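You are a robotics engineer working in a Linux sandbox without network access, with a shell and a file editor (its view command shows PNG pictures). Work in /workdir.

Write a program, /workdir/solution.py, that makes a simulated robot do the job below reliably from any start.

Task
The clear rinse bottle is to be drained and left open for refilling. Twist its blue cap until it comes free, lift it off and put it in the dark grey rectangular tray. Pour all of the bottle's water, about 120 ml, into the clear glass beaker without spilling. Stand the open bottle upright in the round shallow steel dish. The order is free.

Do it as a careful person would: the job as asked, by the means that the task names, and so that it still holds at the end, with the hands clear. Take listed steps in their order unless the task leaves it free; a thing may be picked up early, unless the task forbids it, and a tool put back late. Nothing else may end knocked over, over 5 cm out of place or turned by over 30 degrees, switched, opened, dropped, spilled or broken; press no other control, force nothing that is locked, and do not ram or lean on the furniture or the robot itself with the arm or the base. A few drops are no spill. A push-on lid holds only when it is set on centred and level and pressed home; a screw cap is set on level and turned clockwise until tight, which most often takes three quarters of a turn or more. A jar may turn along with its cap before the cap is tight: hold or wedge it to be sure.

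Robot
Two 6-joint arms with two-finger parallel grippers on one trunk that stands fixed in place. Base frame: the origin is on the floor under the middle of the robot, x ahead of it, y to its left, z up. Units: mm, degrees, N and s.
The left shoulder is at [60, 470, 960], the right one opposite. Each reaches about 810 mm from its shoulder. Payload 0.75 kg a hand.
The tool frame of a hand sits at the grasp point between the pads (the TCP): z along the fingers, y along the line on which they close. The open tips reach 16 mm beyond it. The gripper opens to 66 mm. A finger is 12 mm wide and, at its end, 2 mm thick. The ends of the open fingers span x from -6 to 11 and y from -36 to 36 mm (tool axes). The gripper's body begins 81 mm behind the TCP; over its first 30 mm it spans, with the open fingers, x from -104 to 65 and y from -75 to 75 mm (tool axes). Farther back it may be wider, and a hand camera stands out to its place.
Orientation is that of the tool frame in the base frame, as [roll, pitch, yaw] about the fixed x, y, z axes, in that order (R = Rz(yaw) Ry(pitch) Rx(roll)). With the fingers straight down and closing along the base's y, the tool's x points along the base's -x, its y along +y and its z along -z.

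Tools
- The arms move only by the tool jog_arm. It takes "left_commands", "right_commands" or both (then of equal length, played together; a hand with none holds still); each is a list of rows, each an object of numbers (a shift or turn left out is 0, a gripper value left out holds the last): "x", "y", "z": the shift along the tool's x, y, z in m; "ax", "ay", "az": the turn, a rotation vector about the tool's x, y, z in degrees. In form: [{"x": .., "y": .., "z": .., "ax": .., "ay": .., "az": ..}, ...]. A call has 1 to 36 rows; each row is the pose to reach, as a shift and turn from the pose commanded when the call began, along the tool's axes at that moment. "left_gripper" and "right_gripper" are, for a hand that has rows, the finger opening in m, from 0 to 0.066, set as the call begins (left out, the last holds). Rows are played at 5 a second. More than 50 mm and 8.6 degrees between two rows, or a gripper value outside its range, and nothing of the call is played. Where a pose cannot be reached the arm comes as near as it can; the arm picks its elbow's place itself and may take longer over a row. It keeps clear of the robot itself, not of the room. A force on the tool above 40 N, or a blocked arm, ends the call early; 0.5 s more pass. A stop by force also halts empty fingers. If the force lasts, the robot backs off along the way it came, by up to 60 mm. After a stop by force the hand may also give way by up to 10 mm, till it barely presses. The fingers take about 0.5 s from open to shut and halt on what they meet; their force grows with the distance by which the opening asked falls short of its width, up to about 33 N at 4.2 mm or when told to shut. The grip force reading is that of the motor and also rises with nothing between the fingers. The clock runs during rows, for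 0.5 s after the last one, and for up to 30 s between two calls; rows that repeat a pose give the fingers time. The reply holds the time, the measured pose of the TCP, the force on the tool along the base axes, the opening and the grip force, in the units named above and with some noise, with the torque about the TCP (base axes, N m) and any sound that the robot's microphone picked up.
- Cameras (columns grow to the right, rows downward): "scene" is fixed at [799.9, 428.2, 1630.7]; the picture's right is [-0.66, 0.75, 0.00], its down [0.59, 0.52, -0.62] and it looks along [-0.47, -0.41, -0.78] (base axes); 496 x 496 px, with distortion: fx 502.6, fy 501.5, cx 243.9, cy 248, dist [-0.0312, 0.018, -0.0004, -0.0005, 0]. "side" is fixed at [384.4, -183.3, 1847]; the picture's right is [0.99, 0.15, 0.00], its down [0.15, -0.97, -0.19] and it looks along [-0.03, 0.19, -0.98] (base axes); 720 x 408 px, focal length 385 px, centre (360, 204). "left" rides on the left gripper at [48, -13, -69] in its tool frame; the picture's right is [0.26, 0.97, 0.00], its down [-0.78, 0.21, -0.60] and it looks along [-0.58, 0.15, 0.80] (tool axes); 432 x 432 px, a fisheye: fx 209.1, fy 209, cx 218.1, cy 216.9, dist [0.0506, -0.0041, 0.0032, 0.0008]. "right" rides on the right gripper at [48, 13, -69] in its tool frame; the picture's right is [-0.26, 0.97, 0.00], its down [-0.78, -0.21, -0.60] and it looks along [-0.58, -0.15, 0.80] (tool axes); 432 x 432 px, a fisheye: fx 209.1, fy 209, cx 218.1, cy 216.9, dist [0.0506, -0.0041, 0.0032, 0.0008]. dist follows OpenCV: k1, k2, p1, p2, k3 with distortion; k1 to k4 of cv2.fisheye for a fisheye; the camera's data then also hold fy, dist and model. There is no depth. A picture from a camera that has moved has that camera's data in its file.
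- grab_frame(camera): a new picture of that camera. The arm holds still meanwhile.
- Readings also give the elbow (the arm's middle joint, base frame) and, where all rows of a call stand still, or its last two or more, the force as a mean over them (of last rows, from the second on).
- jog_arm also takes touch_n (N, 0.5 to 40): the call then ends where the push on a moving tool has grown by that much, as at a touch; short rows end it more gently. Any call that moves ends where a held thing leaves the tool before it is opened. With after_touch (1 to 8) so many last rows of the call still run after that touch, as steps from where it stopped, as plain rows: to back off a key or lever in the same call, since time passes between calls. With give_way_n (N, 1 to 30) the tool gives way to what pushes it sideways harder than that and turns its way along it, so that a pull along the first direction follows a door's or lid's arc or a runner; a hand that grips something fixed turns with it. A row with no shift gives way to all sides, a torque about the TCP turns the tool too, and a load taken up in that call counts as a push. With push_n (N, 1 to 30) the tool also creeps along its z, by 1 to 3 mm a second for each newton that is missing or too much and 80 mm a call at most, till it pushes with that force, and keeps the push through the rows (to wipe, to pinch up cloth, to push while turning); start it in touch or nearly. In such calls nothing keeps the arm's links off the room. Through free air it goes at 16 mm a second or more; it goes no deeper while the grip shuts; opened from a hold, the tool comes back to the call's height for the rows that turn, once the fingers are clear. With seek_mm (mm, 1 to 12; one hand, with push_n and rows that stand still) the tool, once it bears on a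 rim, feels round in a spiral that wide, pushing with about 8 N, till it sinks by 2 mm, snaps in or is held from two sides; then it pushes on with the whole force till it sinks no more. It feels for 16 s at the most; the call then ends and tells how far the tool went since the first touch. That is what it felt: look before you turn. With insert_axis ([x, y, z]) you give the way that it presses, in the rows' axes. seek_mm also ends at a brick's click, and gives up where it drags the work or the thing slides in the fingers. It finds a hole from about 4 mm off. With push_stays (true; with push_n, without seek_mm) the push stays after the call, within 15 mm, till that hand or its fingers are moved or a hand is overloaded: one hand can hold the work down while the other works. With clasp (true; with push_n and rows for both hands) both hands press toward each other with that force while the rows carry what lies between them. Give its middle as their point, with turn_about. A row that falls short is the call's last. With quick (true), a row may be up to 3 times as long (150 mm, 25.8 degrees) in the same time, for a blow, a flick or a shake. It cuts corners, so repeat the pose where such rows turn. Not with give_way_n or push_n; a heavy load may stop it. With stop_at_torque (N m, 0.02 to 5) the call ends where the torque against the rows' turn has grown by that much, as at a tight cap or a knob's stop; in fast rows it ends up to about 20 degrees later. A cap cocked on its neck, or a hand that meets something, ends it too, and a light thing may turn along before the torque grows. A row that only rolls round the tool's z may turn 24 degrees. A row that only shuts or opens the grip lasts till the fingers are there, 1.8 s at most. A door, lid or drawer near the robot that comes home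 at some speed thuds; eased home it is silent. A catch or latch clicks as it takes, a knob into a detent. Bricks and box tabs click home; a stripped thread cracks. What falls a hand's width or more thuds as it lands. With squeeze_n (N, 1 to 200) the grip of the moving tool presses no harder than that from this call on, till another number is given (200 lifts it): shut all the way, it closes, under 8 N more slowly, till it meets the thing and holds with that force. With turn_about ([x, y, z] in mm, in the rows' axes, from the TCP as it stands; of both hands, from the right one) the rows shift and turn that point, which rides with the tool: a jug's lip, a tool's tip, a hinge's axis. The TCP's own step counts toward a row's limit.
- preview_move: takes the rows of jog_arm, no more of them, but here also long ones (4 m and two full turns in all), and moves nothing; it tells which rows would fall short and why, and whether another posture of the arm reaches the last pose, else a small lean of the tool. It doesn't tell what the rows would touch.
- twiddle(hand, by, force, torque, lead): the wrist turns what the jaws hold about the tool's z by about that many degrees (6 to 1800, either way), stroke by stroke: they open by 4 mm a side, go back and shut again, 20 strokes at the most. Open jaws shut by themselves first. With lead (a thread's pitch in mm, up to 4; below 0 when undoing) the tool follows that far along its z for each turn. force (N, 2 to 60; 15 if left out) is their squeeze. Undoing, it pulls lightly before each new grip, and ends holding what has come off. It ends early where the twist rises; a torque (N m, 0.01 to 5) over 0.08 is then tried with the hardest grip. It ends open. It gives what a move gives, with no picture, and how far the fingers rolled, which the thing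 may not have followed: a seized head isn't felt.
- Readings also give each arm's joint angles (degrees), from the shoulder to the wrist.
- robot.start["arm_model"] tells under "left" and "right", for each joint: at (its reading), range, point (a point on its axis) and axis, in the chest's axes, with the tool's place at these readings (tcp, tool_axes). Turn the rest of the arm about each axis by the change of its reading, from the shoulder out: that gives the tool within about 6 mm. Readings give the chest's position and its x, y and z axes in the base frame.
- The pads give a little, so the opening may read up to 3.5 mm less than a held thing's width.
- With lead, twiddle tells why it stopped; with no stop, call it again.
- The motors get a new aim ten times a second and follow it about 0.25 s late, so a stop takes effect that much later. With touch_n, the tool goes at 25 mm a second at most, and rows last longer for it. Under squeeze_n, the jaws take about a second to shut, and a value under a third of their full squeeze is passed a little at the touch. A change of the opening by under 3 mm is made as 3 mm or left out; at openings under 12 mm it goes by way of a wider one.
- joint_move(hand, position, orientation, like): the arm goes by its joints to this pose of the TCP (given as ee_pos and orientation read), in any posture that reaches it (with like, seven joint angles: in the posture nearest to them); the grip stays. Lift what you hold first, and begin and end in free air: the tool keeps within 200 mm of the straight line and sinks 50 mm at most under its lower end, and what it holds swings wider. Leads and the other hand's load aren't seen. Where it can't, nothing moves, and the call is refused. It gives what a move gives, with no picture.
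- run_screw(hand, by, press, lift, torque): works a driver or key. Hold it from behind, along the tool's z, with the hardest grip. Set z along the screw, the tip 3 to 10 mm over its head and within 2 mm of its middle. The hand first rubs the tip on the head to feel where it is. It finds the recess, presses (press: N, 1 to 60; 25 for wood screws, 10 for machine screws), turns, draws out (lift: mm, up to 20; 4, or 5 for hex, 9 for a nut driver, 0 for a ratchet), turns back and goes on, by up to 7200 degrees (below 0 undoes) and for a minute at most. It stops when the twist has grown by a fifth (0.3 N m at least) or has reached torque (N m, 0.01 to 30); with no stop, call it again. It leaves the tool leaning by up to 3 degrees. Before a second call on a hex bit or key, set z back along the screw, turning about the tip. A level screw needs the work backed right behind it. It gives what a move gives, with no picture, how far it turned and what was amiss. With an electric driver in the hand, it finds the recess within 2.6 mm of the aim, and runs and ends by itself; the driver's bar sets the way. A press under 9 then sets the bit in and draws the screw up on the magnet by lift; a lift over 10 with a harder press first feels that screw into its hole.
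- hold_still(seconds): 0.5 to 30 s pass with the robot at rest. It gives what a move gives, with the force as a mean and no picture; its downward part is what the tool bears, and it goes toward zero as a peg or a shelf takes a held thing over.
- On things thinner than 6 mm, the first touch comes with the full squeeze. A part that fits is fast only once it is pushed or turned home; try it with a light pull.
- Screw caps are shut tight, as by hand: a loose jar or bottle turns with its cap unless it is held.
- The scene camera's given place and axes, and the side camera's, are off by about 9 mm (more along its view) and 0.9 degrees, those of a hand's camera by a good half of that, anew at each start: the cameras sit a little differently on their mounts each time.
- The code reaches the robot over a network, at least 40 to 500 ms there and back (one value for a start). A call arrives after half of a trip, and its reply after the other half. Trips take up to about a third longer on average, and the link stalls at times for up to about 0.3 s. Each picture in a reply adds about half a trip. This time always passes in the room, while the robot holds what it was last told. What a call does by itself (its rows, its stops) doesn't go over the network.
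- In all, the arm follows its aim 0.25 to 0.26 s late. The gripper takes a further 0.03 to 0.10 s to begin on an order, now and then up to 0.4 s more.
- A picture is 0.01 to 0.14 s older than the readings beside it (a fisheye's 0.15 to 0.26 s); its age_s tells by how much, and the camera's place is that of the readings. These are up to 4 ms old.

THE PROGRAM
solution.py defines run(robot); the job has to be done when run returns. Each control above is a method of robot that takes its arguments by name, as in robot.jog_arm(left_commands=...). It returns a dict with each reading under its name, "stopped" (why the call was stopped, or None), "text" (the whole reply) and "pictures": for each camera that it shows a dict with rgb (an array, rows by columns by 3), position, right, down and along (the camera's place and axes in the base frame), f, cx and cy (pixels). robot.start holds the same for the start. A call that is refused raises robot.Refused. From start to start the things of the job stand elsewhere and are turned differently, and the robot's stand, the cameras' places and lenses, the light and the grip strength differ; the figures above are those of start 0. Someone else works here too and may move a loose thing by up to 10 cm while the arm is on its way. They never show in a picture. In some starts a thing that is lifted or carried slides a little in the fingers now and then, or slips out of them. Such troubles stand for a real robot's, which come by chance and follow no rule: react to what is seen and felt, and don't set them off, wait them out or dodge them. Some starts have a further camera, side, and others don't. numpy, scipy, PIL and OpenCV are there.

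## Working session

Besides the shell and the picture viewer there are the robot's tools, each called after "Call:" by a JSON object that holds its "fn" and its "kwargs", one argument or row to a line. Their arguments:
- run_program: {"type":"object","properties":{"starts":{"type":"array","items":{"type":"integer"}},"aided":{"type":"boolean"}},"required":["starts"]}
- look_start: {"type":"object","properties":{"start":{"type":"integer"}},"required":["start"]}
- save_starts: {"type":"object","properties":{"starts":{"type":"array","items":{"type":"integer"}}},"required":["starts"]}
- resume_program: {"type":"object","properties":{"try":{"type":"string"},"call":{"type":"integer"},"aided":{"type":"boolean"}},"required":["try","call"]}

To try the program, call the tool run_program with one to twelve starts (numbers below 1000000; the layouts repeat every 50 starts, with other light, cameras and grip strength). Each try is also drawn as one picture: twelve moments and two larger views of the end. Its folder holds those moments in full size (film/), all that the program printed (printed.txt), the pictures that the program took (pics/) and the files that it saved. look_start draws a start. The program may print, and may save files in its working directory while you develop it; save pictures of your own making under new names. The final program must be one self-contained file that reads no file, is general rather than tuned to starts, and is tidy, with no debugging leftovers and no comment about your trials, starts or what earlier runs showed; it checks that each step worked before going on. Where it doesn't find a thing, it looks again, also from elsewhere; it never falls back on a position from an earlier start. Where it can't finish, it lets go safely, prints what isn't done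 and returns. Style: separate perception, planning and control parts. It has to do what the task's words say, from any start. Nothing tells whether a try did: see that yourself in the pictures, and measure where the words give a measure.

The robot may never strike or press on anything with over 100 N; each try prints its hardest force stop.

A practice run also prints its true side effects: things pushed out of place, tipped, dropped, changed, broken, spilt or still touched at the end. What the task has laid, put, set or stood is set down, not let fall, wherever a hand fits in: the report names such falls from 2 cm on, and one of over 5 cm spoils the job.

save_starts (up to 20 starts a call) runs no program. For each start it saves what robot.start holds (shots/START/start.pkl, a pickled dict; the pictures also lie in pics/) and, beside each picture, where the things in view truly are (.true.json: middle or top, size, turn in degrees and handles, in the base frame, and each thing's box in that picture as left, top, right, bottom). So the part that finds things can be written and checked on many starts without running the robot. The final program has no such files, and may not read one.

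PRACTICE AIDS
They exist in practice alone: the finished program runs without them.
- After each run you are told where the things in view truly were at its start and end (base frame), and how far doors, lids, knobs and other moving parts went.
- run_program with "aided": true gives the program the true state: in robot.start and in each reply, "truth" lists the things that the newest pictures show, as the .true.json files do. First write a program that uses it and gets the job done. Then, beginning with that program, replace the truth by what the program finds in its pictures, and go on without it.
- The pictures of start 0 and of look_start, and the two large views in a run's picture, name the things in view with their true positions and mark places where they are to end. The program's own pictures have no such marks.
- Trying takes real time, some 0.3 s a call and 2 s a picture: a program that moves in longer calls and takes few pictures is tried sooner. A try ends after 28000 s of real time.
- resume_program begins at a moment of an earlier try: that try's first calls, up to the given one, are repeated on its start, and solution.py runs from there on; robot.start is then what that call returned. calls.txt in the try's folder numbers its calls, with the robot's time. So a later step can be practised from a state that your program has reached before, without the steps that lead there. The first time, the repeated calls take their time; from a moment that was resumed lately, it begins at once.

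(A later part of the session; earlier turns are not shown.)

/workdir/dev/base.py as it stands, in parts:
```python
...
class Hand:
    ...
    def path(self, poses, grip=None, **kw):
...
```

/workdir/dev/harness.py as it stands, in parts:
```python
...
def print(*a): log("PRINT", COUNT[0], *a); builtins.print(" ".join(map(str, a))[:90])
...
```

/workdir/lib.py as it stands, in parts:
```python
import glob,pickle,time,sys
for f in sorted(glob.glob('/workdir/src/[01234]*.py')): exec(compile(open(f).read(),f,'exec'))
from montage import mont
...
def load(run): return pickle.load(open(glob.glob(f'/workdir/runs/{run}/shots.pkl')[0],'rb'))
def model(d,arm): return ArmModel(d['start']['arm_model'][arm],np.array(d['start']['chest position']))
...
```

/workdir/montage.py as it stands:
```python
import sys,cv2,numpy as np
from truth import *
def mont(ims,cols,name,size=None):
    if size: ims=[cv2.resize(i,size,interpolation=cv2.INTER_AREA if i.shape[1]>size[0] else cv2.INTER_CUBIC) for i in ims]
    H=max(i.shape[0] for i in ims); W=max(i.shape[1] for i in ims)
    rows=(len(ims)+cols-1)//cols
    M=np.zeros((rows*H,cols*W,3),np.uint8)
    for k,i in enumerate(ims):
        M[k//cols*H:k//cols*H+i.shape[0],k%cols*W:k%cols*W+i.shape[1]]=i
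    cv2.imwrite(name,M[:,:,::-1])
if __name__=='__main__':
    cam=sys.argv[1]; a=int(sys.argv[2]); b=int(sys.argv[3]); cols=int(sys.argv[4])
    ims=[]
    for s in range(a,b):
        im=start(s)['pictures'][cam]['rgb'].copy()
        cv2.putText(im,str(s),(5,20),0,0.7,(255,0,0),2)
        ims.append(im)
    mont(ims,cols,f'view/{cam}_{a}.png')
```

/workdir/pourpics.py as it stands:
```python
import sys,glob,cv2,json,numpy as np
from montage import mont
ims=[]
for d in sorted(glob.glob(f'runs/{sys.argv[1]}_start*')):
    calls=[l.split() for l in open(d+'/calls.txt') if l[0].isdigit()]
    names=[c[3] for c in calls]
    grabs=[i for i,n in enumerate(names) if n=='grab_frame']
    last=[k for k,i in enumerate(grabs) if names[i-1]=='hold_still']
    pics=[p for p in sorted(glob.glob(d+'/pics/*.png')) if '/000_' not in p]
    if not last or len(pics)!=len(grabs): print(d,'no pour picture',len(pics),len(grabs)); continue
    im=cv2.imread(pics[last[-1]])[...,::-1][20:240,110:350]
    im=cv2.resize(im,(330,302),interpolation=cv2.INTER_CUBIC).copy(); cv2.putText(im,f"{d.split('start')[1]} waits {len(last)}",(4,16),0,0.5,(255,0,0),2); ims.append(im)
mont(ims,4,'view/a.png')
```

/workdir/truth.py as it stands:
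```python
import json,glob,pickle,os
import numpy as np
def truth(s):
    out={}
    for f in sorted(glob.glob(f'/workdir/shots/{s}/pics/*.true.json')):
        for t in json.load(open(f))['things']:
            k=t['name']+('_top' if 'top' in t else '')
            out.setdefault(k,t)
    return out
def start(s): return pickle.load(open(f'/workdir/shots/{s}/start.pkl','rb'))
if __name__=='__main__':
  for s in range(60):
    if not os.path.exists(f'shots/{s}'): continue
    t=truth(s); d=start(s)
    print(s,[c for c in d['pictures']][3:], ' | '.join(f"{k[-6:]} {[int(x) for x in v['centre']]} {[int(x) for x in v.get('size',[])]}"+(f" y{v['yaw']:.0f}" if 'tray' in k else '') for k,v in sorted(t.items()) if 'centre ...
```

Call:
{"fn": "run_program", "kwargs": {
  "starts": [111,112,113,114,115,116,117,118,119,120,121,123],
  "aided": false
}}

```text
start 111: the program ran to its end; ended at 432 s after 192 calls; force stops 0; side effects: none; picture: runs/036_start111/film.png
truly, at the start (base frame, mm): lab bottle middle [316.0, 31.0, 848.0], turned -51.0 degrees; cap middle [316.0, 31.0, 909.0], turned -51.0 degrees; cap tray top [309.0, -367.0, 784.0], turned 123.0 degrees; lab beaker middle [395.0, -169.0, 827.0], turned -67.0 degrees; nut dish top [356.0, 246.0, 794.0], turned -94.0 degrees; steel parts dish middle [356.0, 246.0, 801.0], turned -94.0 degrees; cap tray middle [309.0, -367.0, 792.0], turned 123.0 degrees; felt wiping block middle [540.0, 190.0, 789.0], turned -80.0 degrees; index card middle [560.0, -80.0, 781.0], turned -87.0 degrees; nut driver middle [530.0, -300.0, 795.0], turned -82.0 degrees
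truly, at the end (base frame, mm): lab bottle middle [359.0, 242.0, 862.0], turned -43.0 degrees; cap middle [312.0, -364.0, 797.0], turned -54.0 degrees; cap tray top [309.0, -367.0, 784.0], turned 123.0 degrees; lab beaker middle [436.0, -245.0, 827.0], turned -75.0 degrees; steel parts dish middle [356.0, 246.0, 801.0], turned -94.0 degrees; nut driver middle [530.0, -300.0, 795.0], turned -82.0 degrees; cap tray middle [309.0, -367.0, 792.0], turned 123.0 degrees; suspension bush middle [550.0, 310.0, 800.0], turned -90.0 degrees; suspension bush middle [550.0, 375.0, 800.0], turned -90.0 degrees; felt wiping block middle [540.0, 190.0, 789.0], turned -80.0 degrees; suspension bush middle [550.0, 440.0, 800.0], turned -90.0 degrees; torch middle [660.0, -300.0, 802.0], turned -96.0 degrees; press lever middle [722.0, 555.0, 1139.0], turned to -0.0 degrees (shut 0.0, open 110.0); right bench drawer middle [379.0, -300.0, 673.0], slid to 0.0 (shut 0.0, open 340.0); index card middle [560.0, -80.0, 781.0], turned -87.0 degrees; barcode scanner middle [560.0, -570.0, 798.0], turned -90.0 degrees
truly, parts that move: right bench drawer slides from 0 (shut) to 340 (open) mm: 0 at the start, 0 to 0 on the way, 0 at the end; press lever turns from 0 (shut) to 110 (open) degrees: -0 at the start, -0 to -0 on the way, -0 at the end; parts scale tare button slides from 0 (shut) to 2 (open) mm: -0 at the start, -0 to -0 on the way, -0 at the end; left bench drawer slides from 0 (shut) to 340 (open) mm: 0 at the start, 0 to 0 on the way, 0 at the end; press ram slides from 0 (shut) to 58 (open) mm: -0 at the start, -0 to -0 on the way, -0 at the end; scan button slides from 0 (shut) to 3 (open) mm: -0 at the start, -0 to -0 on the way, -0 at the end
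pour: the beaker is not where it was
Done: the cap is in the tray, the water in the beaker and the open bottle in the dish.

start 112: the program ran to its end; ended at 416 s after 162 calls; force stops 0; side effects: none; picture: runs/036_start112/film.png
truly, at the start (base frame, mm): lab bottle middle [373.0, 116.0, 848.0], turned 129.0 degrees; cap middle [373.0, 116.0, 909.0], turned 129.0 degrees; cap tray top [443.0, -282.0, 784.0], turned -90.0 degrees; lab beaker middle [355.0, -110.0, 827.0], turned -18.0 degrees; nut dish top [428.0, 374.0, 794.0], turned -135.0 degrees; steel parts dish middle [428.0, 374.0, 801.0], turned -135.0 degrees; felt wiping block middle [590.0, 240.0, 789.0], turned -80.0 degrees; cap tray middle [443.0, -282.0, 792.0], turned -90.0 degrees; suspension bush middle [600.0, 360.0, 800.0], turned -90.0 degrees; suspension bush middle [600.0, 425.0, 800.0], turned -90.0 degrees; left bench drawer middle [429.0, 350.0, 673.0], slid to 0.0 (shut 0.0, open 340.0)
truly, at the end (base frame, mm): lab bottle middle [437.0, 367.0, 862.0], turned 136.0 degrees; cap middle [444.0, -282.0, 797.0], turned 103.0 degrees; cap tray top [443.0, -282.0, 784.0], turned -90.0 degrees; lab beaker middle [355.0, -110.0, 827.0], turned -18.0 degrees; nut dish top [428.0, 374.0, 794.0], turned -135.0 degrees; steel parts dish middle [428.0, 374.0, 801.0], turned -135.0 degrees; suspension bush middle [600.0, 360.0, 800.0], turned -90.0 degrees; suspension bush middle [600.0, 425.0, 800.0], turned -90.0 degrees; cap tray middle [443.0, -282.0, 792.0], turned -90.0 degrees; suspension bush middle [600.0, 490.0, 800.0], turned -90.0 degrees; felt wiping block middle [590.0, 240.0, 789.0], turned -80.0 degrees; nut driver middle [580.0, -250.0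, 795.0], turned -82.0 degrees; scan button middle [610.0, -545.0, 819.0], slid to -0.0 (shut 0.0, open 3.0); barcode scanner middle [610.0, -520.0, 798.0], turned -90.0 degrees; torch middle [710.0, -250.0, 802.0], turned -96.0 degrees; right bench drawer middle [429.0, -250.0, 673.0], slid to 0.0 (shut 0.0, open 340.0)
truly, parts that move: left bench drawer slides from 0 (shut) to 340 (open) mm: 0 at the start, 0 to 0 on the way, 0 at the end; scan button slides from 0 (shut) to 3 (open) mm: -0 at the start, -0 to -0 on the way, -0 at the end; right bench drawer slides from 0 (shut) to 340 (open) mm: 0 at the start, 0 to 0 on the way, 0 at the end; press lever turns from 0 (shut) to 110 (open) degrees: -0 at the start, -0 to -0 on the way, -0 at the end; press ram slides from 0 (shut) to 58 (open) mm: -0 at the start, -0 to -0 on the way, -0 at the end; parts scale tare button slides from 0 (shut) to 2 (open) mm: -0 at the start, -0 to -0 on the way, -0 at the end
take_bottle: the left arm was stopped in row 9 (left hand): the held thing left the tool
Done: the cap is in the tray, the water in the beaker and the open bottle in the dish.

start 113: the program ran to its end; ended at 294 s after 124 calls; force stops 0; side effects: none; picture: runs/036_start113/film.png
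truly, at the start (base frame, mm): lab bottle middle [382.0, 103.0, 848.0], turned -119.0 degrees; cap middle [382.0, 103.0, 909.0], turned -119.0 degrees; cap tray top [328.0, -382.0, 784.0], turned 88.0 degrees; lab beaker middle [395.0, -22.0, 827.0], turned -45.0 degrees; nut dish top [310.0, 270.0, 794.0], turned -100.0 degrees; steel parts dish middle [310.0, 270.0, 801.0], turned -100.0 degrees; cap tray middle [328.0, -382.0, 792.0], turned 88.0 degrees; nut driver middle [530.0, -250.0, 795.0], turned -82.0 degrees; index card middle [560.0, -30.0, 781.0], turned -87.0 degrees; felt wiping block middle [540.0, 240.0, 789.0], turned -80.0 degrees; right bench drawer middle [379.0, -250.0, 673.0], slid to 0.0 (shut 0.0, open 340.0)
truly, at the end (base frame, mm): lab bottle middle [307.0, 263.0, 862.0], turned -148.0 degrees; cap middle [329.0, -381.0, 797.0], turned -138.0 degrees; cap tray top [328.0, -382.0, 784.0], turned 88.0 degrees; lab beaker middle [395.0, -22.0, 827.0], turned -45.0 degrees; nut dish top [310.0, 270.0, 794.0], turned -100.0 degrees; steel parts dish middle [310.0, 270.0, 801.0], turned -100.0 degrees; cap tray middle [328.0, -382.0, 792.0], turned 88.0 degrees; nut driver middle [530.0, -250.0, 795.0], turned -82.0 degrees; felt wiping block middle [540.0, 240.0, 789.0], turned -80.0 degrees; suspension bush middle [550.0, 360.0, 800.0], turned -90.0 degrees; suspension bush middle [550.0, 425.0, 800.0], turned -90.0 degrees; scan button middle [560.0, -545.0, 819.0], slid to -0.0 (shut 0.0, open 3.0); torch middle [660.0, -250.0, 802.0], turned -96.0 degrees; left bench drawer middle [379.0, 350.0, 673.0], slid to 0.0 (shut 0.0, open 340.0); barcode scanner middle [560.0, -520.0, 798.0], turned -90.0 degrees; suspension bush middle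 [550.0, 490.0, 800.0], turned -90.0 degrees
truly, parts that move: right bench drawer slides from 0 (shut) to 340 (open) mm: 0 at the start, 0 to 0 on the way, 0 at the end; scan button slides from 0 (shut) to 3 (open) mm: -0 at the start, -0 to -0 on the way, -0 at the end; parts scale tare button slides from 0 (shut) to 2 (open) mm: -0 at the start, -0 to -0 on the way, -0 at the end; left bench drawer slides from 0 (shut) to 340 (open) mm: 0 at the start, 0 to 0 on the way, 0 at the end
Done: the cap is in the tray, the water in the beaker and the open bottle in the dish.

start 114: the program ran to its end; ended at 329 s after 149 calls; force stops 0; side effects: none; picture: runs/036_start114/film.png
truly, at the start (base frame, mm): lab bottle middle [513.0, 10.0, 848.0], turned 14.0 degrees; cap middle [513.0, 10.0, 909.0], turned 14.0 degrees; cap tray top [369.0, -324.0, 784.0], turned -121.0 degrees; lab beaker middle [426.0, -129.0, 827.0], turned 98.0 degrees; nut dish top [400.0, 331.0, 794.0], turned 70.0 degrees; steel parts dish middle [400.0, 331.0, 801.0], turned 70.0 degrees; cap tray middle [369.0, -324.0, 792.0], turned -121.0 degrees
truly, at the end (base frame, mm): lab bottle middle [403.0, 336.0, 862.0], turned 17.0 degrees; cap middle [366.0, -324.0, 797.0], turned -9.0 degrees; cap tray top [369.0, -324.0, 784.0], turned -121.0 degrees; lab beaker middle [413.0, -106.0, 827.0], turned 97.0 degrees; nut dish top [400.0, 331.0, 794.0], turned 70.0 degrees; steel parts dish middle [400.0, 331.0, 801.0], turned 70.0 degrees; cap tray middle [369.0, -324.0, 792.0], turned -121.0 degrees; suspension bush middle [600.0, 360.0, 800.0], turned -90.0 degrees; suspension bush middle [600.0, 425.0, 800.0], turned -90.0 degrees; felt wiping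 block middle [590.0, 240.0, 789.0], turned -80.0 degrees; suspension bush middle [600.0, 490.0, 800.0], turned -90.0 degrees; nut driver middle [580.0, -250.0, 795.0], turned -82.0 degrees; left bench drawer middle [429.0, 350.0, 673.0], slid to 0.0 (shut 0.0, open 340.0); scan button middle [610.0, -545.0, 819.0], slid to -0.0 (shut 0.0, open 3.0); barcode scanner middle [610.0, -520.0, 798.0], turned -90.0 degrees; parts scale tare button middle [744.0, 355.0, 799.0], slid to -0.0 (shut 0.0, open 2.0)
truly, parts that move: right bench drawer slides from 0 (shut) to 340 (open) mm: 0 at the start, 0 to 0 on the way, 0 at the end; left bench drawer slides from 0 (shut) to 340 (open) mm: 0 at the start, 0 to 0 on the way, 0 at the end; parts scale tare button slides from 0 (shut) to 2 (open) mm: -0 at the start, -0 to -0 on the way, -0 at the end; scan button slides from 0 (shut) to 3 (open) mm: -0 at the start, -0 to -0 on the way, -0 at the end
Done: the cap is in the tray, the water in the beaker and the open bottle in the dish.

start 115: the program ran to its end; ended at 286 s after 126 calls; force stops 0; side effects: none; picture: runs/036_start115/film.png
truly, at the start (base frame, mm): lab bottle middle [357.0, 102.0, 848.0], turned -81.0 degrees; cap middle [357.0, 102.0, 909.0], turned -81.0 degrees; cap tray top [390.0, -251.0, 784.0], turned -163.0 degrees; lab beaker middle [397.0, -46.0, 827.0], turned 127.0 degrees; nut dish top [388.0, 395.0, 794.0], turned 147.0 degrees; cap tray middle [390.0, -251.0, 792.0], turned -163.0 degrees; steel parts dish middle [388.0, 395.0, 801.0], turned 147.0 degrees; felt wiping block middle [590.0, 240.0, 789.0], turned -80.0 degrees; index card middle [610.0, -30.0, 781.0], turned -87.0 degrees
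truly, at the end (base frame, mm): lab bottle middle [375.0, 410.0, 862.0], turned -8.0 degrees; cap middle [387.0, -253.0, 797.0], turned -69.0 degrees; cap tray top [390.0, -251.0, 784.0], turned -163.0 degrees; lab beaker middle [397.0, -46.0, 827.0], turned 127.0 degrees; nut dish top [388.0, 395.0, 794.0], turned 147.0 degrees; steel parts dish middle [388.0, 395.0, 801.0], turned 147.0 degrees; cap tray middle [390.0, -251.0, 792.0], turned -163.0 degrees; suspension bush middle [600.0, 425.0, 800.0], turned -90.0 degrees; suspension bush middle [600.0, 360.0, 800.0], turned -90.0 degrees; suspension bush middle [600.0, 490.0, 800.0], turned -90.0 degrees; nut driver middle [580.0, -250.0, 795.0], turned -82.0 degrees; felt wiping block middle [590.0, 240.0, 789.0], turned -80.0 degrees; left bench drawer middle [429.0, 350.0, 673.0], slid to 0.0 (shut 0.0, open 340.0); scan button middle [610.0, -545.0, 819.0], slid to -0.0 (shut 0.0, open 3.0); barcode scanner middle [610.0, -520.0, 798.0], turned -90.0 degrees; torch middle [710.0, -250.0, 802.0], turned -96.0 degrees
truly, parts that move: scan button slides from 0 (shut) to 3 (open) mm: -0 at the start, -0 to -0 on the way, -0 at the end; right bench drawer slides from 0 (shut) to 340 (open) mm: 0 at the start, 0 to 0 on the way, 0 at the end; left bench drawer slides from 0 (shut) to 340 (open) mm: 0 at the start, 0 to 0 on the way, 0 at the end; parts scale tare button slides from 0 (shut) to 2 (open) mm: -0 at the start, -0 to -0 on the way, -0 at the end
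Done: the cap is in the tray, the water in the beaker and the open bottle in the dish.

start 116: the program ran to its end; ended at 306 s after 127 calls; force stops 0; side effects: none; picture: runs/036_start116/film.png
truly, at the start (base frame, mm): lab bottle middle [507.0, -30.0, 848.0], turned -75.0 degrees; cap middle [507.0, -30.0, 909.0], turned -75.0 degrees; cap tray top [366.0, -304.0, 784.0], turned -165.0 degrees; lab beaker middle [346.0, -114.0, 827.0], turned -38.0 degrees; nut dish top [426.0, 241.0, 794.0], turned -170.0 degrees; cap tray middle [366.0, -304.0, 792.0], turned -165.0 degrees; steel parts dish middle [426.0, 241.0, 801.0], turned -170.0 degrees; nut driver middle [580.0, -300.0, 795.0], turned -82.0 degrees; index card middle [610.0, -80.0, 781.0], turned -87.0 degrees; right bench drawer middle [429.0, -300.0, 673.0], slid to 0.0 (shut 0.0, open 340.0)
truly, at the end (base frame, mm): lab bottle middle [427.0, 235.0, 862.0], turned -55.0 degrees; cap middle [368.0, -304.0, 797.0], turned -87.0 degrees; cap tray top [366.0, -304.0, 784.0], turned -165.0 degrees; lab beaker middle [346.0, -114.0, 827.0], turned -38.0 degrees; nut dish top [426.0, 241.0, 794.0], turned -170.0 degrees; steel parts dish middle [426.0, 241.0, 801.0], turned -170.0 degrees; cap tray middle [366.0, -304.0, 792.0], turned -165.0 degrees; felt wiping block middle [590.0, 190.0, 789.0], turned -80.0 degrees; suspension bush middle [600.0, 310.0, 800.0], turned -90.0 degrees; suspension bush middle [600.0, 375.0, 800.0], turned -90.0 degrees; nut driver middle [580.0, -300.0, 795.0], turned -82.0 degrees; suspension bush middle [600.0, 440.0, 800.0], turned -90.0 degrees; left bench drawer middle [429.0, 300.0, 673.0], slid to 0.0 (shut 0.0, open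 340.0); right bench drawer middle [429.0, -300.0, 673.0], slid to 0.0 (shut 0.0, open 340.0); torch middle [710.0, -300.0, 802.0], turned -96.0 degrees; scan button middle [610.0, -595.0, 819.0], slid to -0.0 (shut 0.0, open 3.0)
truly, parts that move: right bench drawer slides from 0 (shut) to 340 (open) mm: 0 at the start, 0 to 0 on the way, 0 at the end; scan button slides from 0 (shut) to 3 (open) mm: -0 at the start, -0 to -0 on the way, -0 at the end; left bench drawer slides from 0 (shut) to 340 (open) mm: 0 at the start, 0 to 0 on the way, 0 at the end
Done: the cap is in the tray, the water in the beaker and the open bottle in the dish.

start 117: the program ran to its end; ended at 387 s after 149 calls; force stops 0; side effects: none; picture: runs/036_start117/film.png
truly, at the start (base frame, mm): lab bottle middle [401.0, -4.0, 848.0], turned 136.0 degrees; cap middle [401.0, -4.0, 909.0], turned 136.0 degrees; cap tray top [441.0, -413.0, 784.0], turned 23.0 degrees; lab beaker middle [533.0, -54.0, 827.0], turned 156.0 degrees; nut dish top [393.0, 324.0, 794.0], turned -27.0 degrees; steel parts dish middle [393.0, 324.0, 801.0], turned -27.0 degrees
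truly, at the end (base frame, mm): lab bottle middle [400.0, 319.0, 862.0], turned 141.0 degrees; cap middle [445.0, -413.0, 797.0], turned 111.0 degrees; cap tray top [441.0, -413.0, 784.0], turned 23.0 degrees; lab beaker middle [483.0, -64.0, 827.0], turned 156.0 degrees; nut dish top [393.0, 324.0, 794.0], turned -27.0 degrees; steel parts dish middle [393.0, 324.0, 801.0], turned -27.0 degrees; cap tray middle [441.0, -413.0, 792.0], turned 23.0 degrees; suspension bush middle [650.0, 360.0, 800.0], turned -90.0 degrees; felt wiping block middle [640.0, 240.0, 789.0], turned -80.0 degrees; suspension bush middle [650.0, 425.0, 800.0], turned -90.0 degrees; nut driver middle [630.0, -250.0, 795.0], turned -82.0 degrees; left bench drawer middle [479.0, 350.0, 673.0], slid to 0.0 (shut 0.0, open 340.0); suspension bush middle [650.0, 490.0, 800.0], turned -90.0 degrees; scan button middle [660.0, -545.0, 819.0], slid to -0.0 (shut 0.0, open 3.0); right bench drawer middle [479.0, -250.0, 673.0], slid to 0.0 (shut 0.0, open 340.0); barcode scanner middle [660.0, -519.0, 798.0], turned -90.0 degrees
truly, parts that move: scan button slides from 0 (shut) to 3 (open) mm: -0 at the start, -0 to -0 on the way, -0 at the end; right bench drawer slides from 0 (shut) to 340 (open) mm: 0 at the start, 0 to 0 on the way, 0 at the end; left bench drawer slides from 0 (shut) to 340 (open) mm: 0 at the start, 0 to 0 on the way, 0 at the end
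pour: the beaker is not where it was
Done: the cap is in the tray, the water in the beaker and the open bottle in the dish.

start 118: the program ran to its end; ended at 465 s after 191 calls; force stops 0; side effects: none; picture: runs/036_start118/film.png
truly, at the start (base frame, mm): lab bottle middle [418.0, -39.0, 848.0], turned 136.0 degrees; cap middle [418.0, -39.0, 909.0], turned 136.0 degrees; cap tray top [468.0, -445.0, 784.0], turned -111.0 degrees; lab beaker middle [407.0, -163.0, 827.0], turned 52.0 degrees; nut dish top [389.0, 114.0, 794.0], turned 92.0 degrees; steel parts dish middle [389.0, 114.0, 801.0], turned 92.0 degrees; cap tray middle [468.0, -445.0, 792.0], turned -111.0 degrees
truly, at the end (base frame, mm): lab bottle middle [392.0, 119.0, 862.0], turned 144.0 degrees; cap middle [469.0, -445.0, 797.0], turned 105.0 degrees; cap tray top [468.0, -445.0, 784.0], turned -111.0 degrees; lab beaker middle [501.0, -135.0, 827.0], turned 50.0 degrees; nut dish top [389.0, 114.0, 794.0], turned 92.0 degrees; cap tray middle [468.0, -445.0, 792.0], turned -111.0 degrees; steel parts dish middle [389.0, 114.0, 801.0], turned 92.0 degrees; nut driver middle [630.0, -300.0, 795.0], turned -82.0 degrees; suspension bush middle [650.0, 310.0, 800.0], turned -90.0 degrees; suspension bush middle [650.0, 375.0, 800.0], turned -90.0 degrees; felt wiping block middle [640.0, 190.0, 789.0], turned -80.0 degrees; suspension bush middle [650.0, 440.0, 800.0], turned -90.0 degrees; right bench drawer middle [479.0, -300.0, 673.0], slid to 0.0 (shut 0.0, open 340.0); left bench drawer middle [479.0, 300.0, 673.0], slid to 0.0 (shut 0.0, open 340.0)
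truly, parts that move: right bench drawer slides from 0 (shut) to 340 (open) mm: 0 at the start, 0 to 0 on the way, 0 at the end; left bench drawer slides from 0 (shut) to 340 (open) mm: 0 at the start, 0 to 0 on the way, 0 at the end; scan button slides from 0 (shut) to 3 (open) mm: -0 at the start, -0 to -0 on the way, -0 at the end
Done: the cap is in the tray, the water in the beaker and the open bottle in the dish.

start 119: the program ran to its end; ended at 297 s after 127 calls; force stops 0; side effects: none; picture: runs/036_start119/film.png
truly, at the start (base frame, mm): lab bottle middle [392.0, 138.0, 848.0], turned -62.0 degrees; cap middle [392.0, 138.0, 909.0], turned -62.0 degrees; cap tray top [391.0, -351.0, 784.0], turned -20.0 degrees; lab beaker middle [505.0, -9.0, 827.0], turned 179.0 degrees; nut dish top [366.0, 329.0, 794.0], turned 95.0 degrees; steel parts dish middle [366.0, 329.0, 801.0], turned 95.0 degrees; felt wiping block middle [590.0, 240.0, 789.0], turned -80.0 degrees; suspension bush middle [600.0, 360.0, 800.0], turned -90.0 degrees; index card middle [610.0, -30.0, 781.0], turned -87.0 degrees; cap tray middle [391.0, -351.0, 792.0], turned -20.0 degrees; suspension bush middle [600.0, 425.0, 800.0], turned -90.0 degrees
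truly, at the end (base frame, mm): lab bottle middle [367.0, 321.0, 862.0], turned -79.0 degrees; cap middle [389.0, -350.0, 797.0], turned -85.0 degrees; cap tray top [391.0, -351.0, 784.0], turned -20.0 degrees; lab beaker middle [505.0, -9.0, 827.0], turned 179.0 degrees; nut dish top [366.0, 329.0, 794.0], turned 95.0 degrees; steel parts dish middle [366.0, 329.0, 801.0], turned 95.0 degrees; cap tray middle [391.0, -351.0, 792.0], turned -20.0 degrees; suspension bush middle [600.0, 360.0, 800.0], turned -90.0 degrees; felt wiping block middle [590.0, 240.0, 789.0], turned -80.0 degrees; nut driver middle [580.0, -250.0, 795.0], turned -82.0 degrees; suspension bush middle [600.0, 425.0, 800.0], turned -90.0 degrees; suspension bush middle [600.0, 490.0, 800.0], turned -90.0 degrees; left bench drawer middle [429.0, 350.0, 673.0], slid to 0.0 (shut 0.0, open 340.0); scan button middle [610.0, -545.0, 819.0], slid to -0.0 (shut 0.0, open 3.0); barcode scanner middle [610.0, -520.0, 798.0], turned -90.0 degrees; torch middle [710.0, -250.0, 802.0], turned -96.0 degrees
truly, parts that move: scan button slides from 0 (shut) to 3 (open) mm: -0 at the start, -0 to -0 on the way, -0 at the end; right bench drawer slides from 0 (shut) to 340 (open) mm: 0 at the start, 0 to 0 on the way, 0 at the end; left bench drawer slides from 0 (shut) to 340 (open) mm: 0 at the start, 0 to 0 on the way, 0 at the end
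Done: the cap is in the tray, the water in the beaker and the open bottle in the dish.

start 120: the program ran to its end; ended at 296 s after 125 calls; force stops 0; side effects: none; picture: runs/036_start120/film.png
truly, at the start (base frame, mm): lab bottle middle [435.0, 129.0, 848.0], turned -166.0 degrees; cap middle [435.0, 129.0, 909.0], turned -166.0 degrees; cap tray top [376.0, -315.0, 784.0], turned -82.0 degrees; lab beaker middle [445.0, -4.0, 827.0], turned 17.0 degrees; nut dish top [354.0, 326.0, 794.0], turned 88.0 degrees; steel parts dish middle [354.0, 326.0, 801.0], turned 88.0 degrees; cap tray middle [376.0, -315.0, 792.0], turned -82.0 degrees; felt wiping block middle [590.0, 240.0, 789.0], turned -80.0 degrees; index card middle [610.0, -30.0, 781.0], turned -87.0 degrees; suspension bush middle [600.0, 360.0, 800.0], turned -90.0 degrees
truly, at the end (base frame, mm): lab bottle middle [353.0, 315.0, 862.0], turned 170.0 degrees; cap middle [378.0, -315.0, 797.0], turned 158.0 degrees; cap tray top [376.0, -315.0, 784.0], turned -82.0 degrees; lab beaker middle [445.0, -4.0, 827.0], turned 17.0 degrees; nut dish top [354.0, 326.0, 794.0], turned 88.0 degrees; steel parts dish middle [354.0, 326.0, 801.0], turned 88.0 degrees; cap tray middle [376.0, -315.0, 792.0], turned -82.0 degrees; suspension bush middle [600.0, 360.0, 800.0], turned -90.0 degrees; nut driver middle [580.0, -250.0, 795.0], turned -82.0 degrees; felt wiping block middle [590.0, 240.0, 789.0], turned -80.0 degrees; suspension bush middle [600.0, 425.0, 800.0], turned -90.0 degrees; left bench drawer middle [429.0, 350.0, 673.0], slid to 0.0 (shut 0.0, open 340.0); suspension bush middle [600.0, 490.0, 800.0], turned -90.0 degrees; scan button middle [610.0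, -545.0, 819.0], slid to -0.0 (shut 0.0, open 3.0); barcode scanner middle [610.0, -519.0, 798.0], turned -90.0 degrees; right bench drawer middle [429.0, -250.0, 673.0], slid to 0.0 (shut 0.0, open 340.0)
truly, parts that move: scan button slides from 0 (shut) to 3 (open) mm: -0 at the start, -0 to -0 on the way, -0 at the end; right bench drawer slides from 0 (shut) to 340 (open) mm: 0 at the start, 0 to 0 on the way, 0 at the end; left bench drawer slides from 0 (shut) to 340 (open) mm: 0 at the start, 0 to 0 on the way, 0 at the end; parts scale tare button slides from 0 (shut) to 2 (open) mm: -0 at the start, -0 to -0 on the way, -0 at the end
Done: the cap is in the tray, the water in the beaker and the open bottle in the dish.

start 121: the program ran to its end; ended at 285 s after 128 calls; force stops 0; side effects: none; picture: runs/036_start121/film.png
truly, at the start (base frame, mm): lab bottle middle [431.0, 61.0, 848.0], turned 107.0 degrees; cap middle [431.0, 61.0, 909.0], turned 107.0 degrees; cap tray top [355.0, -370.0, 784.0], turned -104.0 degrees; lab beaker middle [448.0, -75.0, 827.0], turned 135.0 degrees; nut dish top [428.0, 342.0, 794.0], turned 178.0 degrees; steel parts dish middle [428.0, 342.0, 801.0], turned 178.0 degrees; cap tray middle [355.0, -370.0, 792.0], turned -104.0 degrees; felt wiping block middle [590.0, 240.0, 789.0], turned -80.0 degrees; nut driver middle [580.0, -250.0, 795.0], turned -82.0 degrees
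truly, at the end (base frame, mm): lab bottle middle [423.0, 349.0, 862.0], turned 141.0 degrees; cap middle [356.0, -370.0, 797.0], turned 91.0 degrees; cap tray top [355.0, -370.0, 784.0], turned -104.0 degrees; lab beaker middle [448.0, -75.0, 827.0], turned 135.0 degrees; nut dish top [428.0, 342.0, 794.0], turned 178.0 degrees; steel parts dish middle [428.0, 342.0, 801.0], turned 178.0 degrees; suspension bush middle [600.0, 360.0, 800.0], turned -90.0 degrees; suspension bush middle [600.0, 425.0, 800.0], turned -90.0 degrees; cap tray middle [355.0, -370.0, 792.0], turned -104.0 degrees; felt wiping block middle [590.0, 240.0, 789.0], turned -80.0 degrees; suspension bush middle [600.0, 490.0, 800.0], turned -90.0 degrees; nut driver middle [580.0, -250.0, 795.0], turned -82.0 degrees; left bench drawer middle [429.0, 350.0, 673.0], slid to 0.0 (shut 0.0, open 340.0); scan button middle [610.0, -545.0, 819.0], slid to -0.0 (shut 0.0, open 3.0); barcode scanner middle [610.0, -519.0, 798.0], turned -90.0 degrees; torch middle [710.0, -250.0, 802.0], turned -96.0 degrees
truly, parts that move: scan button slides from 0 (shut) to 3 (open) mm: -0 at the start, -0 to -0 on the way, -0 at the end; right bench drawer slides from 0 (shut) to 340 (open) mm: 0 at the start, 0 to 0 on the way, 0 at the end; left bench drawer slides from 0 (shut) to 340 (open) mm: 0 at the start, 0 to 0 on the way, 0 at the end; press lever turns from 0 (shut) to 110 (open) degrees: -0 at the start, -0 to -0 on the way, -0 at the end
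Done: the cap is in the tray, the water in the beaker and the open bottle in the dish.

start 123: the program ran to its end; ended at 472 s after 209 calls; force stops 0; side effects: none; picture: runs/036_start123/film.png
truly, at the start (base frame, mm): lab bottle middle [484.0, 0.0, 848.0], turned -16.0 degrees; cap middle [484.0, 0.0, 909.0], turned -16.0 degrees; cap tray top [416.0, -456.0, 784.0], turned -38.0 degrees; lab beaker middle [479.0, -165.0, 827.0], turned 5.0 degrees; nut dish top [457.0, 210.0, 794.0], turned -179.0 degrees; emergency stop button middle [714.0, 825.0, 1060.0], slid to 0.0 (shut 0.0, open 8.0); reset button middle [732.0, 810.0, 1150.0], slid to -0.0 (shut 0.0, open 4.0); call switch middle [729.0, 880.0, 975.0], turned to 0.0 degrees (shut 0.0, open 90.0); recall button middle [732.0, 880.0, 1150.0], slid to -0.0 (shut 0.0, open 4.0); cap tray middle [416.0, -456.0, 792.0], turned -38.0 degrees
truly, at the end (base frame, mm): lab bottle middle [459.0, 204.0, 862.0], turned -1.0 degrees; cap middle [418.0, -457.0, 797.0], turned -60.0 degrees; cap tray top [416.0, -456.0, 784.0], turned -38.0 degrees; lab beaker middle [551.0, -106.0, 827.0], turned -3.0 degrees; nut dish top [457.0, 210.0, 794.0], turned -179.0 degrees; steel parts dish middle [457.0, 210.0, 801.0], turned -179.0 degrees; cap tray middle [416.0, -456.0, 792.0], turned -38.0 degrees; nut driver middle [630.0, -300.0, 795.0], turned -82.0 degrees; suspension bush middle [650.0, 310.0, 800.0], turned -90.0 degrees; suspension bush middle [650.0, 375.0, 800.0], turned -90.0 degrees; felt wiping block middle [640.0, 190.0, 789.0], turned -80.0 degrees; suspension bush middle [650.0, 440.0, 800.0], turned -90.0 degrees; right bench drawer middle [479.0, -300.0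, 673.0], slid to 0.0 (shut 0.0, open 340.0); left bench drawer middle [479.0, 300.0, 673.0], slid to 0.0 (shut 0.0, open 340.0)
truly, parts that move: emergency stop button slides from 0 (shut) to 8 (open) mm: 0 at the start, 0 to 0 on the way, 0 at the end; reset button slides from 0 (shut) to 4 (open) mm: -0 at the start, -0 to -0 on the way, -0 at the end; call switch turns from 0 (shut) to 90 (open) degrees: 0 at the start, 0 to 0 on the way, 0 at the end; recall button slides from 0 (shut) to 4 (open) mm: -0 at the start, -0 to -0 on the way, -0 at the end; right bench drawer slides from 0 (shut) to 340 (open) mm: 0 at the start, 0 to 0 on the way, 0 at the end; left bench drawer slides from 0 (shut) to 340 (open) mm: 0 at the start, 0 to 0 on the way, 0 at the end; parts scale tare button slides from 0 (shut) to 2 (open) mm: -0 at the start, -0 to -0 on the way, -0 at the end; scan button slides from 0 (shut) to 3 (open) mm: -0 at the start, -0 to -0 on the way, -0 at the end
pour: the beaker is not where it was
Done: the cap is in the tray, the water in the beaker and the open bottle in the dish.
```

```bash
cd /workdir && python3 - <<'EOF'
import glob
for s in ('033_start138','035_start110','036_start111','036_start117','036_start118','036_start123'):
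    c=[l.split() for l in open(f'runs/{s}/calls.txt') if l[0].isdigit()]
    print(s[4:],''.join({'jog_arm':'.','grab_frame':'G','joint_move':'j','hold_still':'H'}[x[3]] for x in c))
EOF
ls runs/036_start118/film; python3 - <<'EOF'
import cv2,glob,sys
sys.path.insert(0,'/workdir')
from montage import mont
ims=[]
for s in ('118','111'):
    fs=sorted(glob.glob(f'/workdir/runs/036_start{s}/film/*'))[:12]
    for f in fs:
        im=cv2.imread(f)[...,::-1]; h,w=im.shape[:2]; im=cv2.resize(im[int(h*.2):int(h*.8),int(w*.15):int(w*.85)],(240,206),interpolation=cv2.INTER_AREA).copy(); cv2.putText(im,s+' '+f.split('/')[-1][:12],(3,14),0,0.45,(255,255,0),1); ims.append(im)
mont(ims,6,'/workdir/view/a.png')
EOF
```

```text
start138 ..jjGjGGjGjjGjGjGjGjjGj.G...G.G.G...jH.j...jjGjGj.G.G.G.G....jG.G...................................G.G...G..G.jGj..jG.G..GH..........j.....jGj..jG.G.G....HG...j..............jG
start110 j..jGjGGjGjjGjGjGjjGj.G.G.G.G....jG.G..................................G.G......G.jGj..jG.G.GH....j.....jG..j..jG.G..G.................jGj..jG.G.G....HG...j..............jGjjG.G...G................jGj
start111 j....jGjGGjGjjGjGjGjjGj...G.G.G..G....jG.G..................................G.G......G.jGj..jG.G.GH..j.....jGj..jG.G.G............jG..j..jG.G.G....HG...j..............jGjjG.G.G.............jGj
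start117 ..j....jGjGGjGjjGjGjGjjGj..G..G.G.G.....jG.G..................................G.G.....G.jGj..jG.G.GH......j.....jGj..jG.G.G....HG...j..............jG
start118 j......jGjGGjGjjGjGjGjjGj.G...G.G.G....jG.G...................................G.G......G.jGj..jG..j..jG.G...G.................jGj..jG.G.G....HG...j..............jGjjG.G..G.................jGj
start123 jjGjGGjGjGjjGjGjGjjGj.G.G..G.G....jG...G..................................G.G......G.jGj..jG.G.GH........j.....jG..j..jG.G...G.................jGj..jG.G.G....HG...j...............jGjjG.G...G................jGj
00_0s.png
01_29s.png
02_53s.png
03_73s.png
04_100s.png
05_126s.png
06_167s.png
07_213s.png
08_265s.png
09_313s.png
10_390s.png
11_465s.png
```

View /workdir/view/a.png

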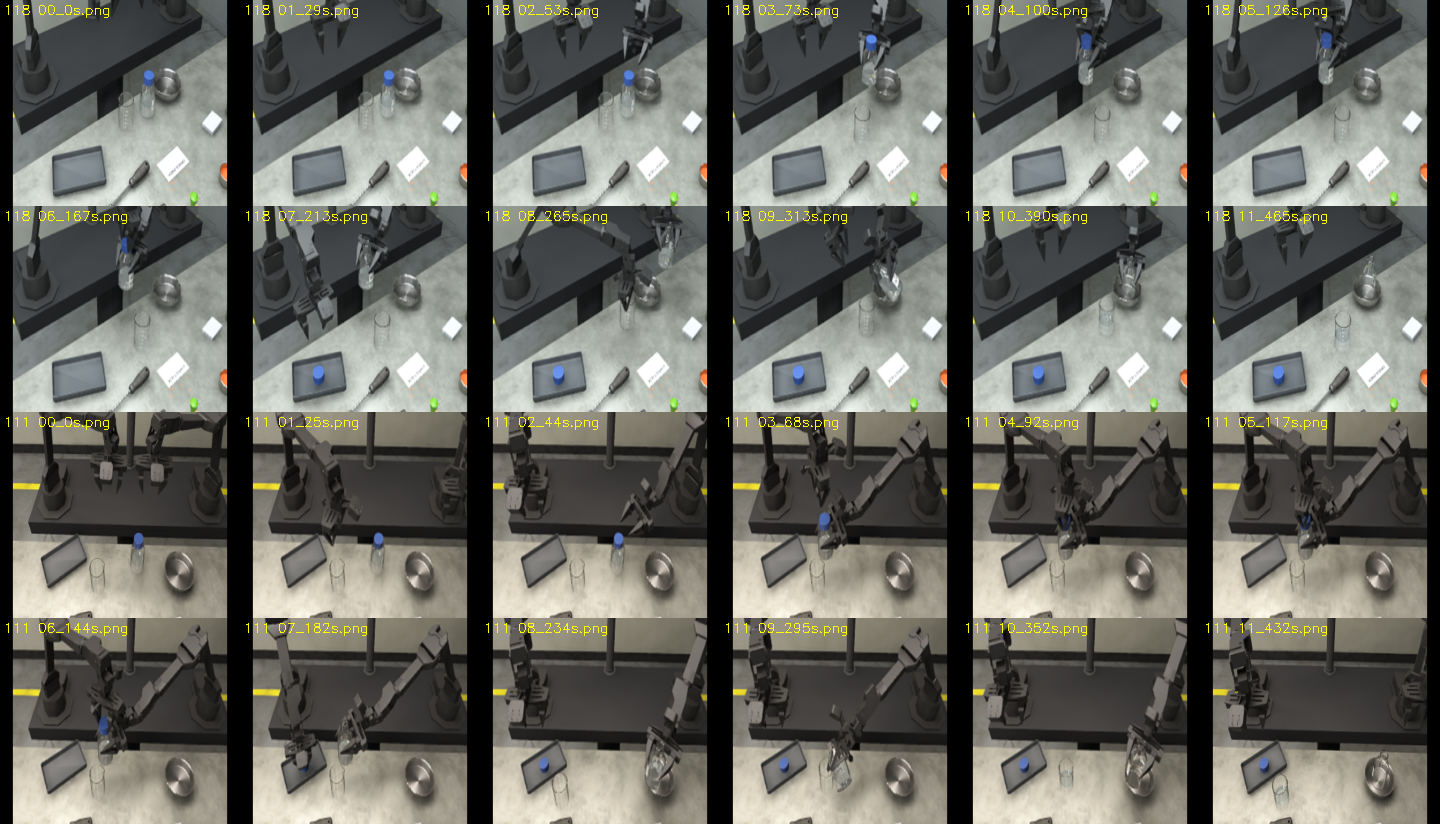

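```bash
cd /workdir && export OMP_NUM_THREADS=1 && cat > t_pourgap.py <<'EOF'
from lib import *
for run in ('031_start93','030_start81','031_start96'):
    d=load(run); m=model(d,'left'); t0=None
    for c in d['calls']:
        if c['step']=='pour' and c['name'] in('jog_arm','grab_frame','hold_still'):
            p=np.array(c['read']['left_ee_pos']); b=np.array(c['truth']['lab beaker']['centre'])
            print(c['name'][0], 'tilt',c['truth']['lab bottle']['tilt'],'d %.0f'%np.linalg.norm(p-b),end=' | ')
    print()
EOF
python3 t_pourgap.py; grep "# .* \(jog_arm\|grab_frame\|hold_still\)\|STEP" runs/031_start93/log.txt | awk '/STEP pour/{f=1} /STEP stand/{f=0} f' | cut -c1-45
```

```text
j tilt 28 d 157 | j tilt 51 d 162 | g tilt 51 d 162 | j tilt 62 d 116 | g tilt 62 d 116 | j tilt 67 d 118 | g tilt 67 d 118 | j tilt 72 d 123 | j tilt 92 d 120 | g tilt 92 d 120 | j tilt 116 d 128 | j tilt 135 d 133 | h tilt 135 d 133 | g tilt 135 d 133 | j tilt 72 d 118 | j tilt 70 d 185 | j tilt 51 d 164 | j tilt 0 d 178 | j tilt 0 d 254 | 
j tilt 30 d 196 | j tilt 52 d 161 | g tilt 52 d 161 | j tilt 62 d 110 | g tilt 63 d 110 | j tilt 68 d 112 | g tilt 67 d 112 | j tilt 72 d 117 | j tilt 92 d 114 | g tilt 92 d 114 | j tilt 115 d 129 | j tilt 135 d 137 | h tilt 135 d 137 | g tilt 135 d 137 | j tilt 72 d 113 | j tilt 71 d 198 | j tilt 51 d 179 | j tilt 2 d 182 | j tilt 2 d 237 | 
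j tilt 28 d 161 | j tilt 51 d 158 | g tilt 51 d 158 | j tilt 62 d 110 | g tilt 62 d 110 | j tilt 67 d 111 | g tilt 67 d 111 | j tilt 72 d 113 | j tilt 91 d 112 | g tilt 91 d 112 | j tilt 115 d 128 | j tilt 135 d 139 | h tilt 135 d 138 | g tilt 135 d 138 | j tilt 71 d 110 | j tilt 70 d 184 | j tilt 50 d 162 | j tilt 3 d 175 | j tilt 4 d 305 | 
STEP pour 90 202.2
# 91 jog_arm  207.1  l n20 p[471.1 -69.0 979.
# 92 jog_arm  211.9  l n20 p[543.6 14.0 968.6
# 94 grab_frame right   
# 95 jog_arm  218.6  l n15 p[545.9 16.7 908.6
# 96 grab_frame right   
# 97 jog_arm  221.9  l n7 p[547.2 16.0 910.5]
# 98 grab_frame right   
# 99 jog_arm  225.1  l n7 p[548.9 15.5 916.7]
# 100 jog_arm  231.1  l n26 p[549.7 9.7 915.8
# 101 grab_frame right   
# 102 jog_arm  236.6  l n21 p[543.7 -5.1 935.
# 103 jog_arm  241.3  l n20 p[533.9 -18.5 947
# 104 hold_still  245.1  
# 105 grab_frame right   
# 106 jog_arm  249.9  l n18 p[547.6 14.3 911.
# 107 jog_arm  253.1  l n12 p[549.4 11.7 992.
# 108 jog_arm  255.6  l n8 p[544.0 11.0 971.9
# 110 jog_arm  263.6  l n26 p[545.0 14.1 986.
# 111 jog_arm  267.7  l n16 p[456.4 158.6 990
```

```bash
cd /workdir && cp solution.py old/final_v3.py && python3 pourpics.py 036 && python3 -c "
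import cv2; im=cv2.imread('view/a.png'); cv2.imwrite('view/a.png',cv2.resize(im,None,fx=0.7,fy=0.7,interpolation=cv2.INTER_AREA))"
```

```text
(no output)
```

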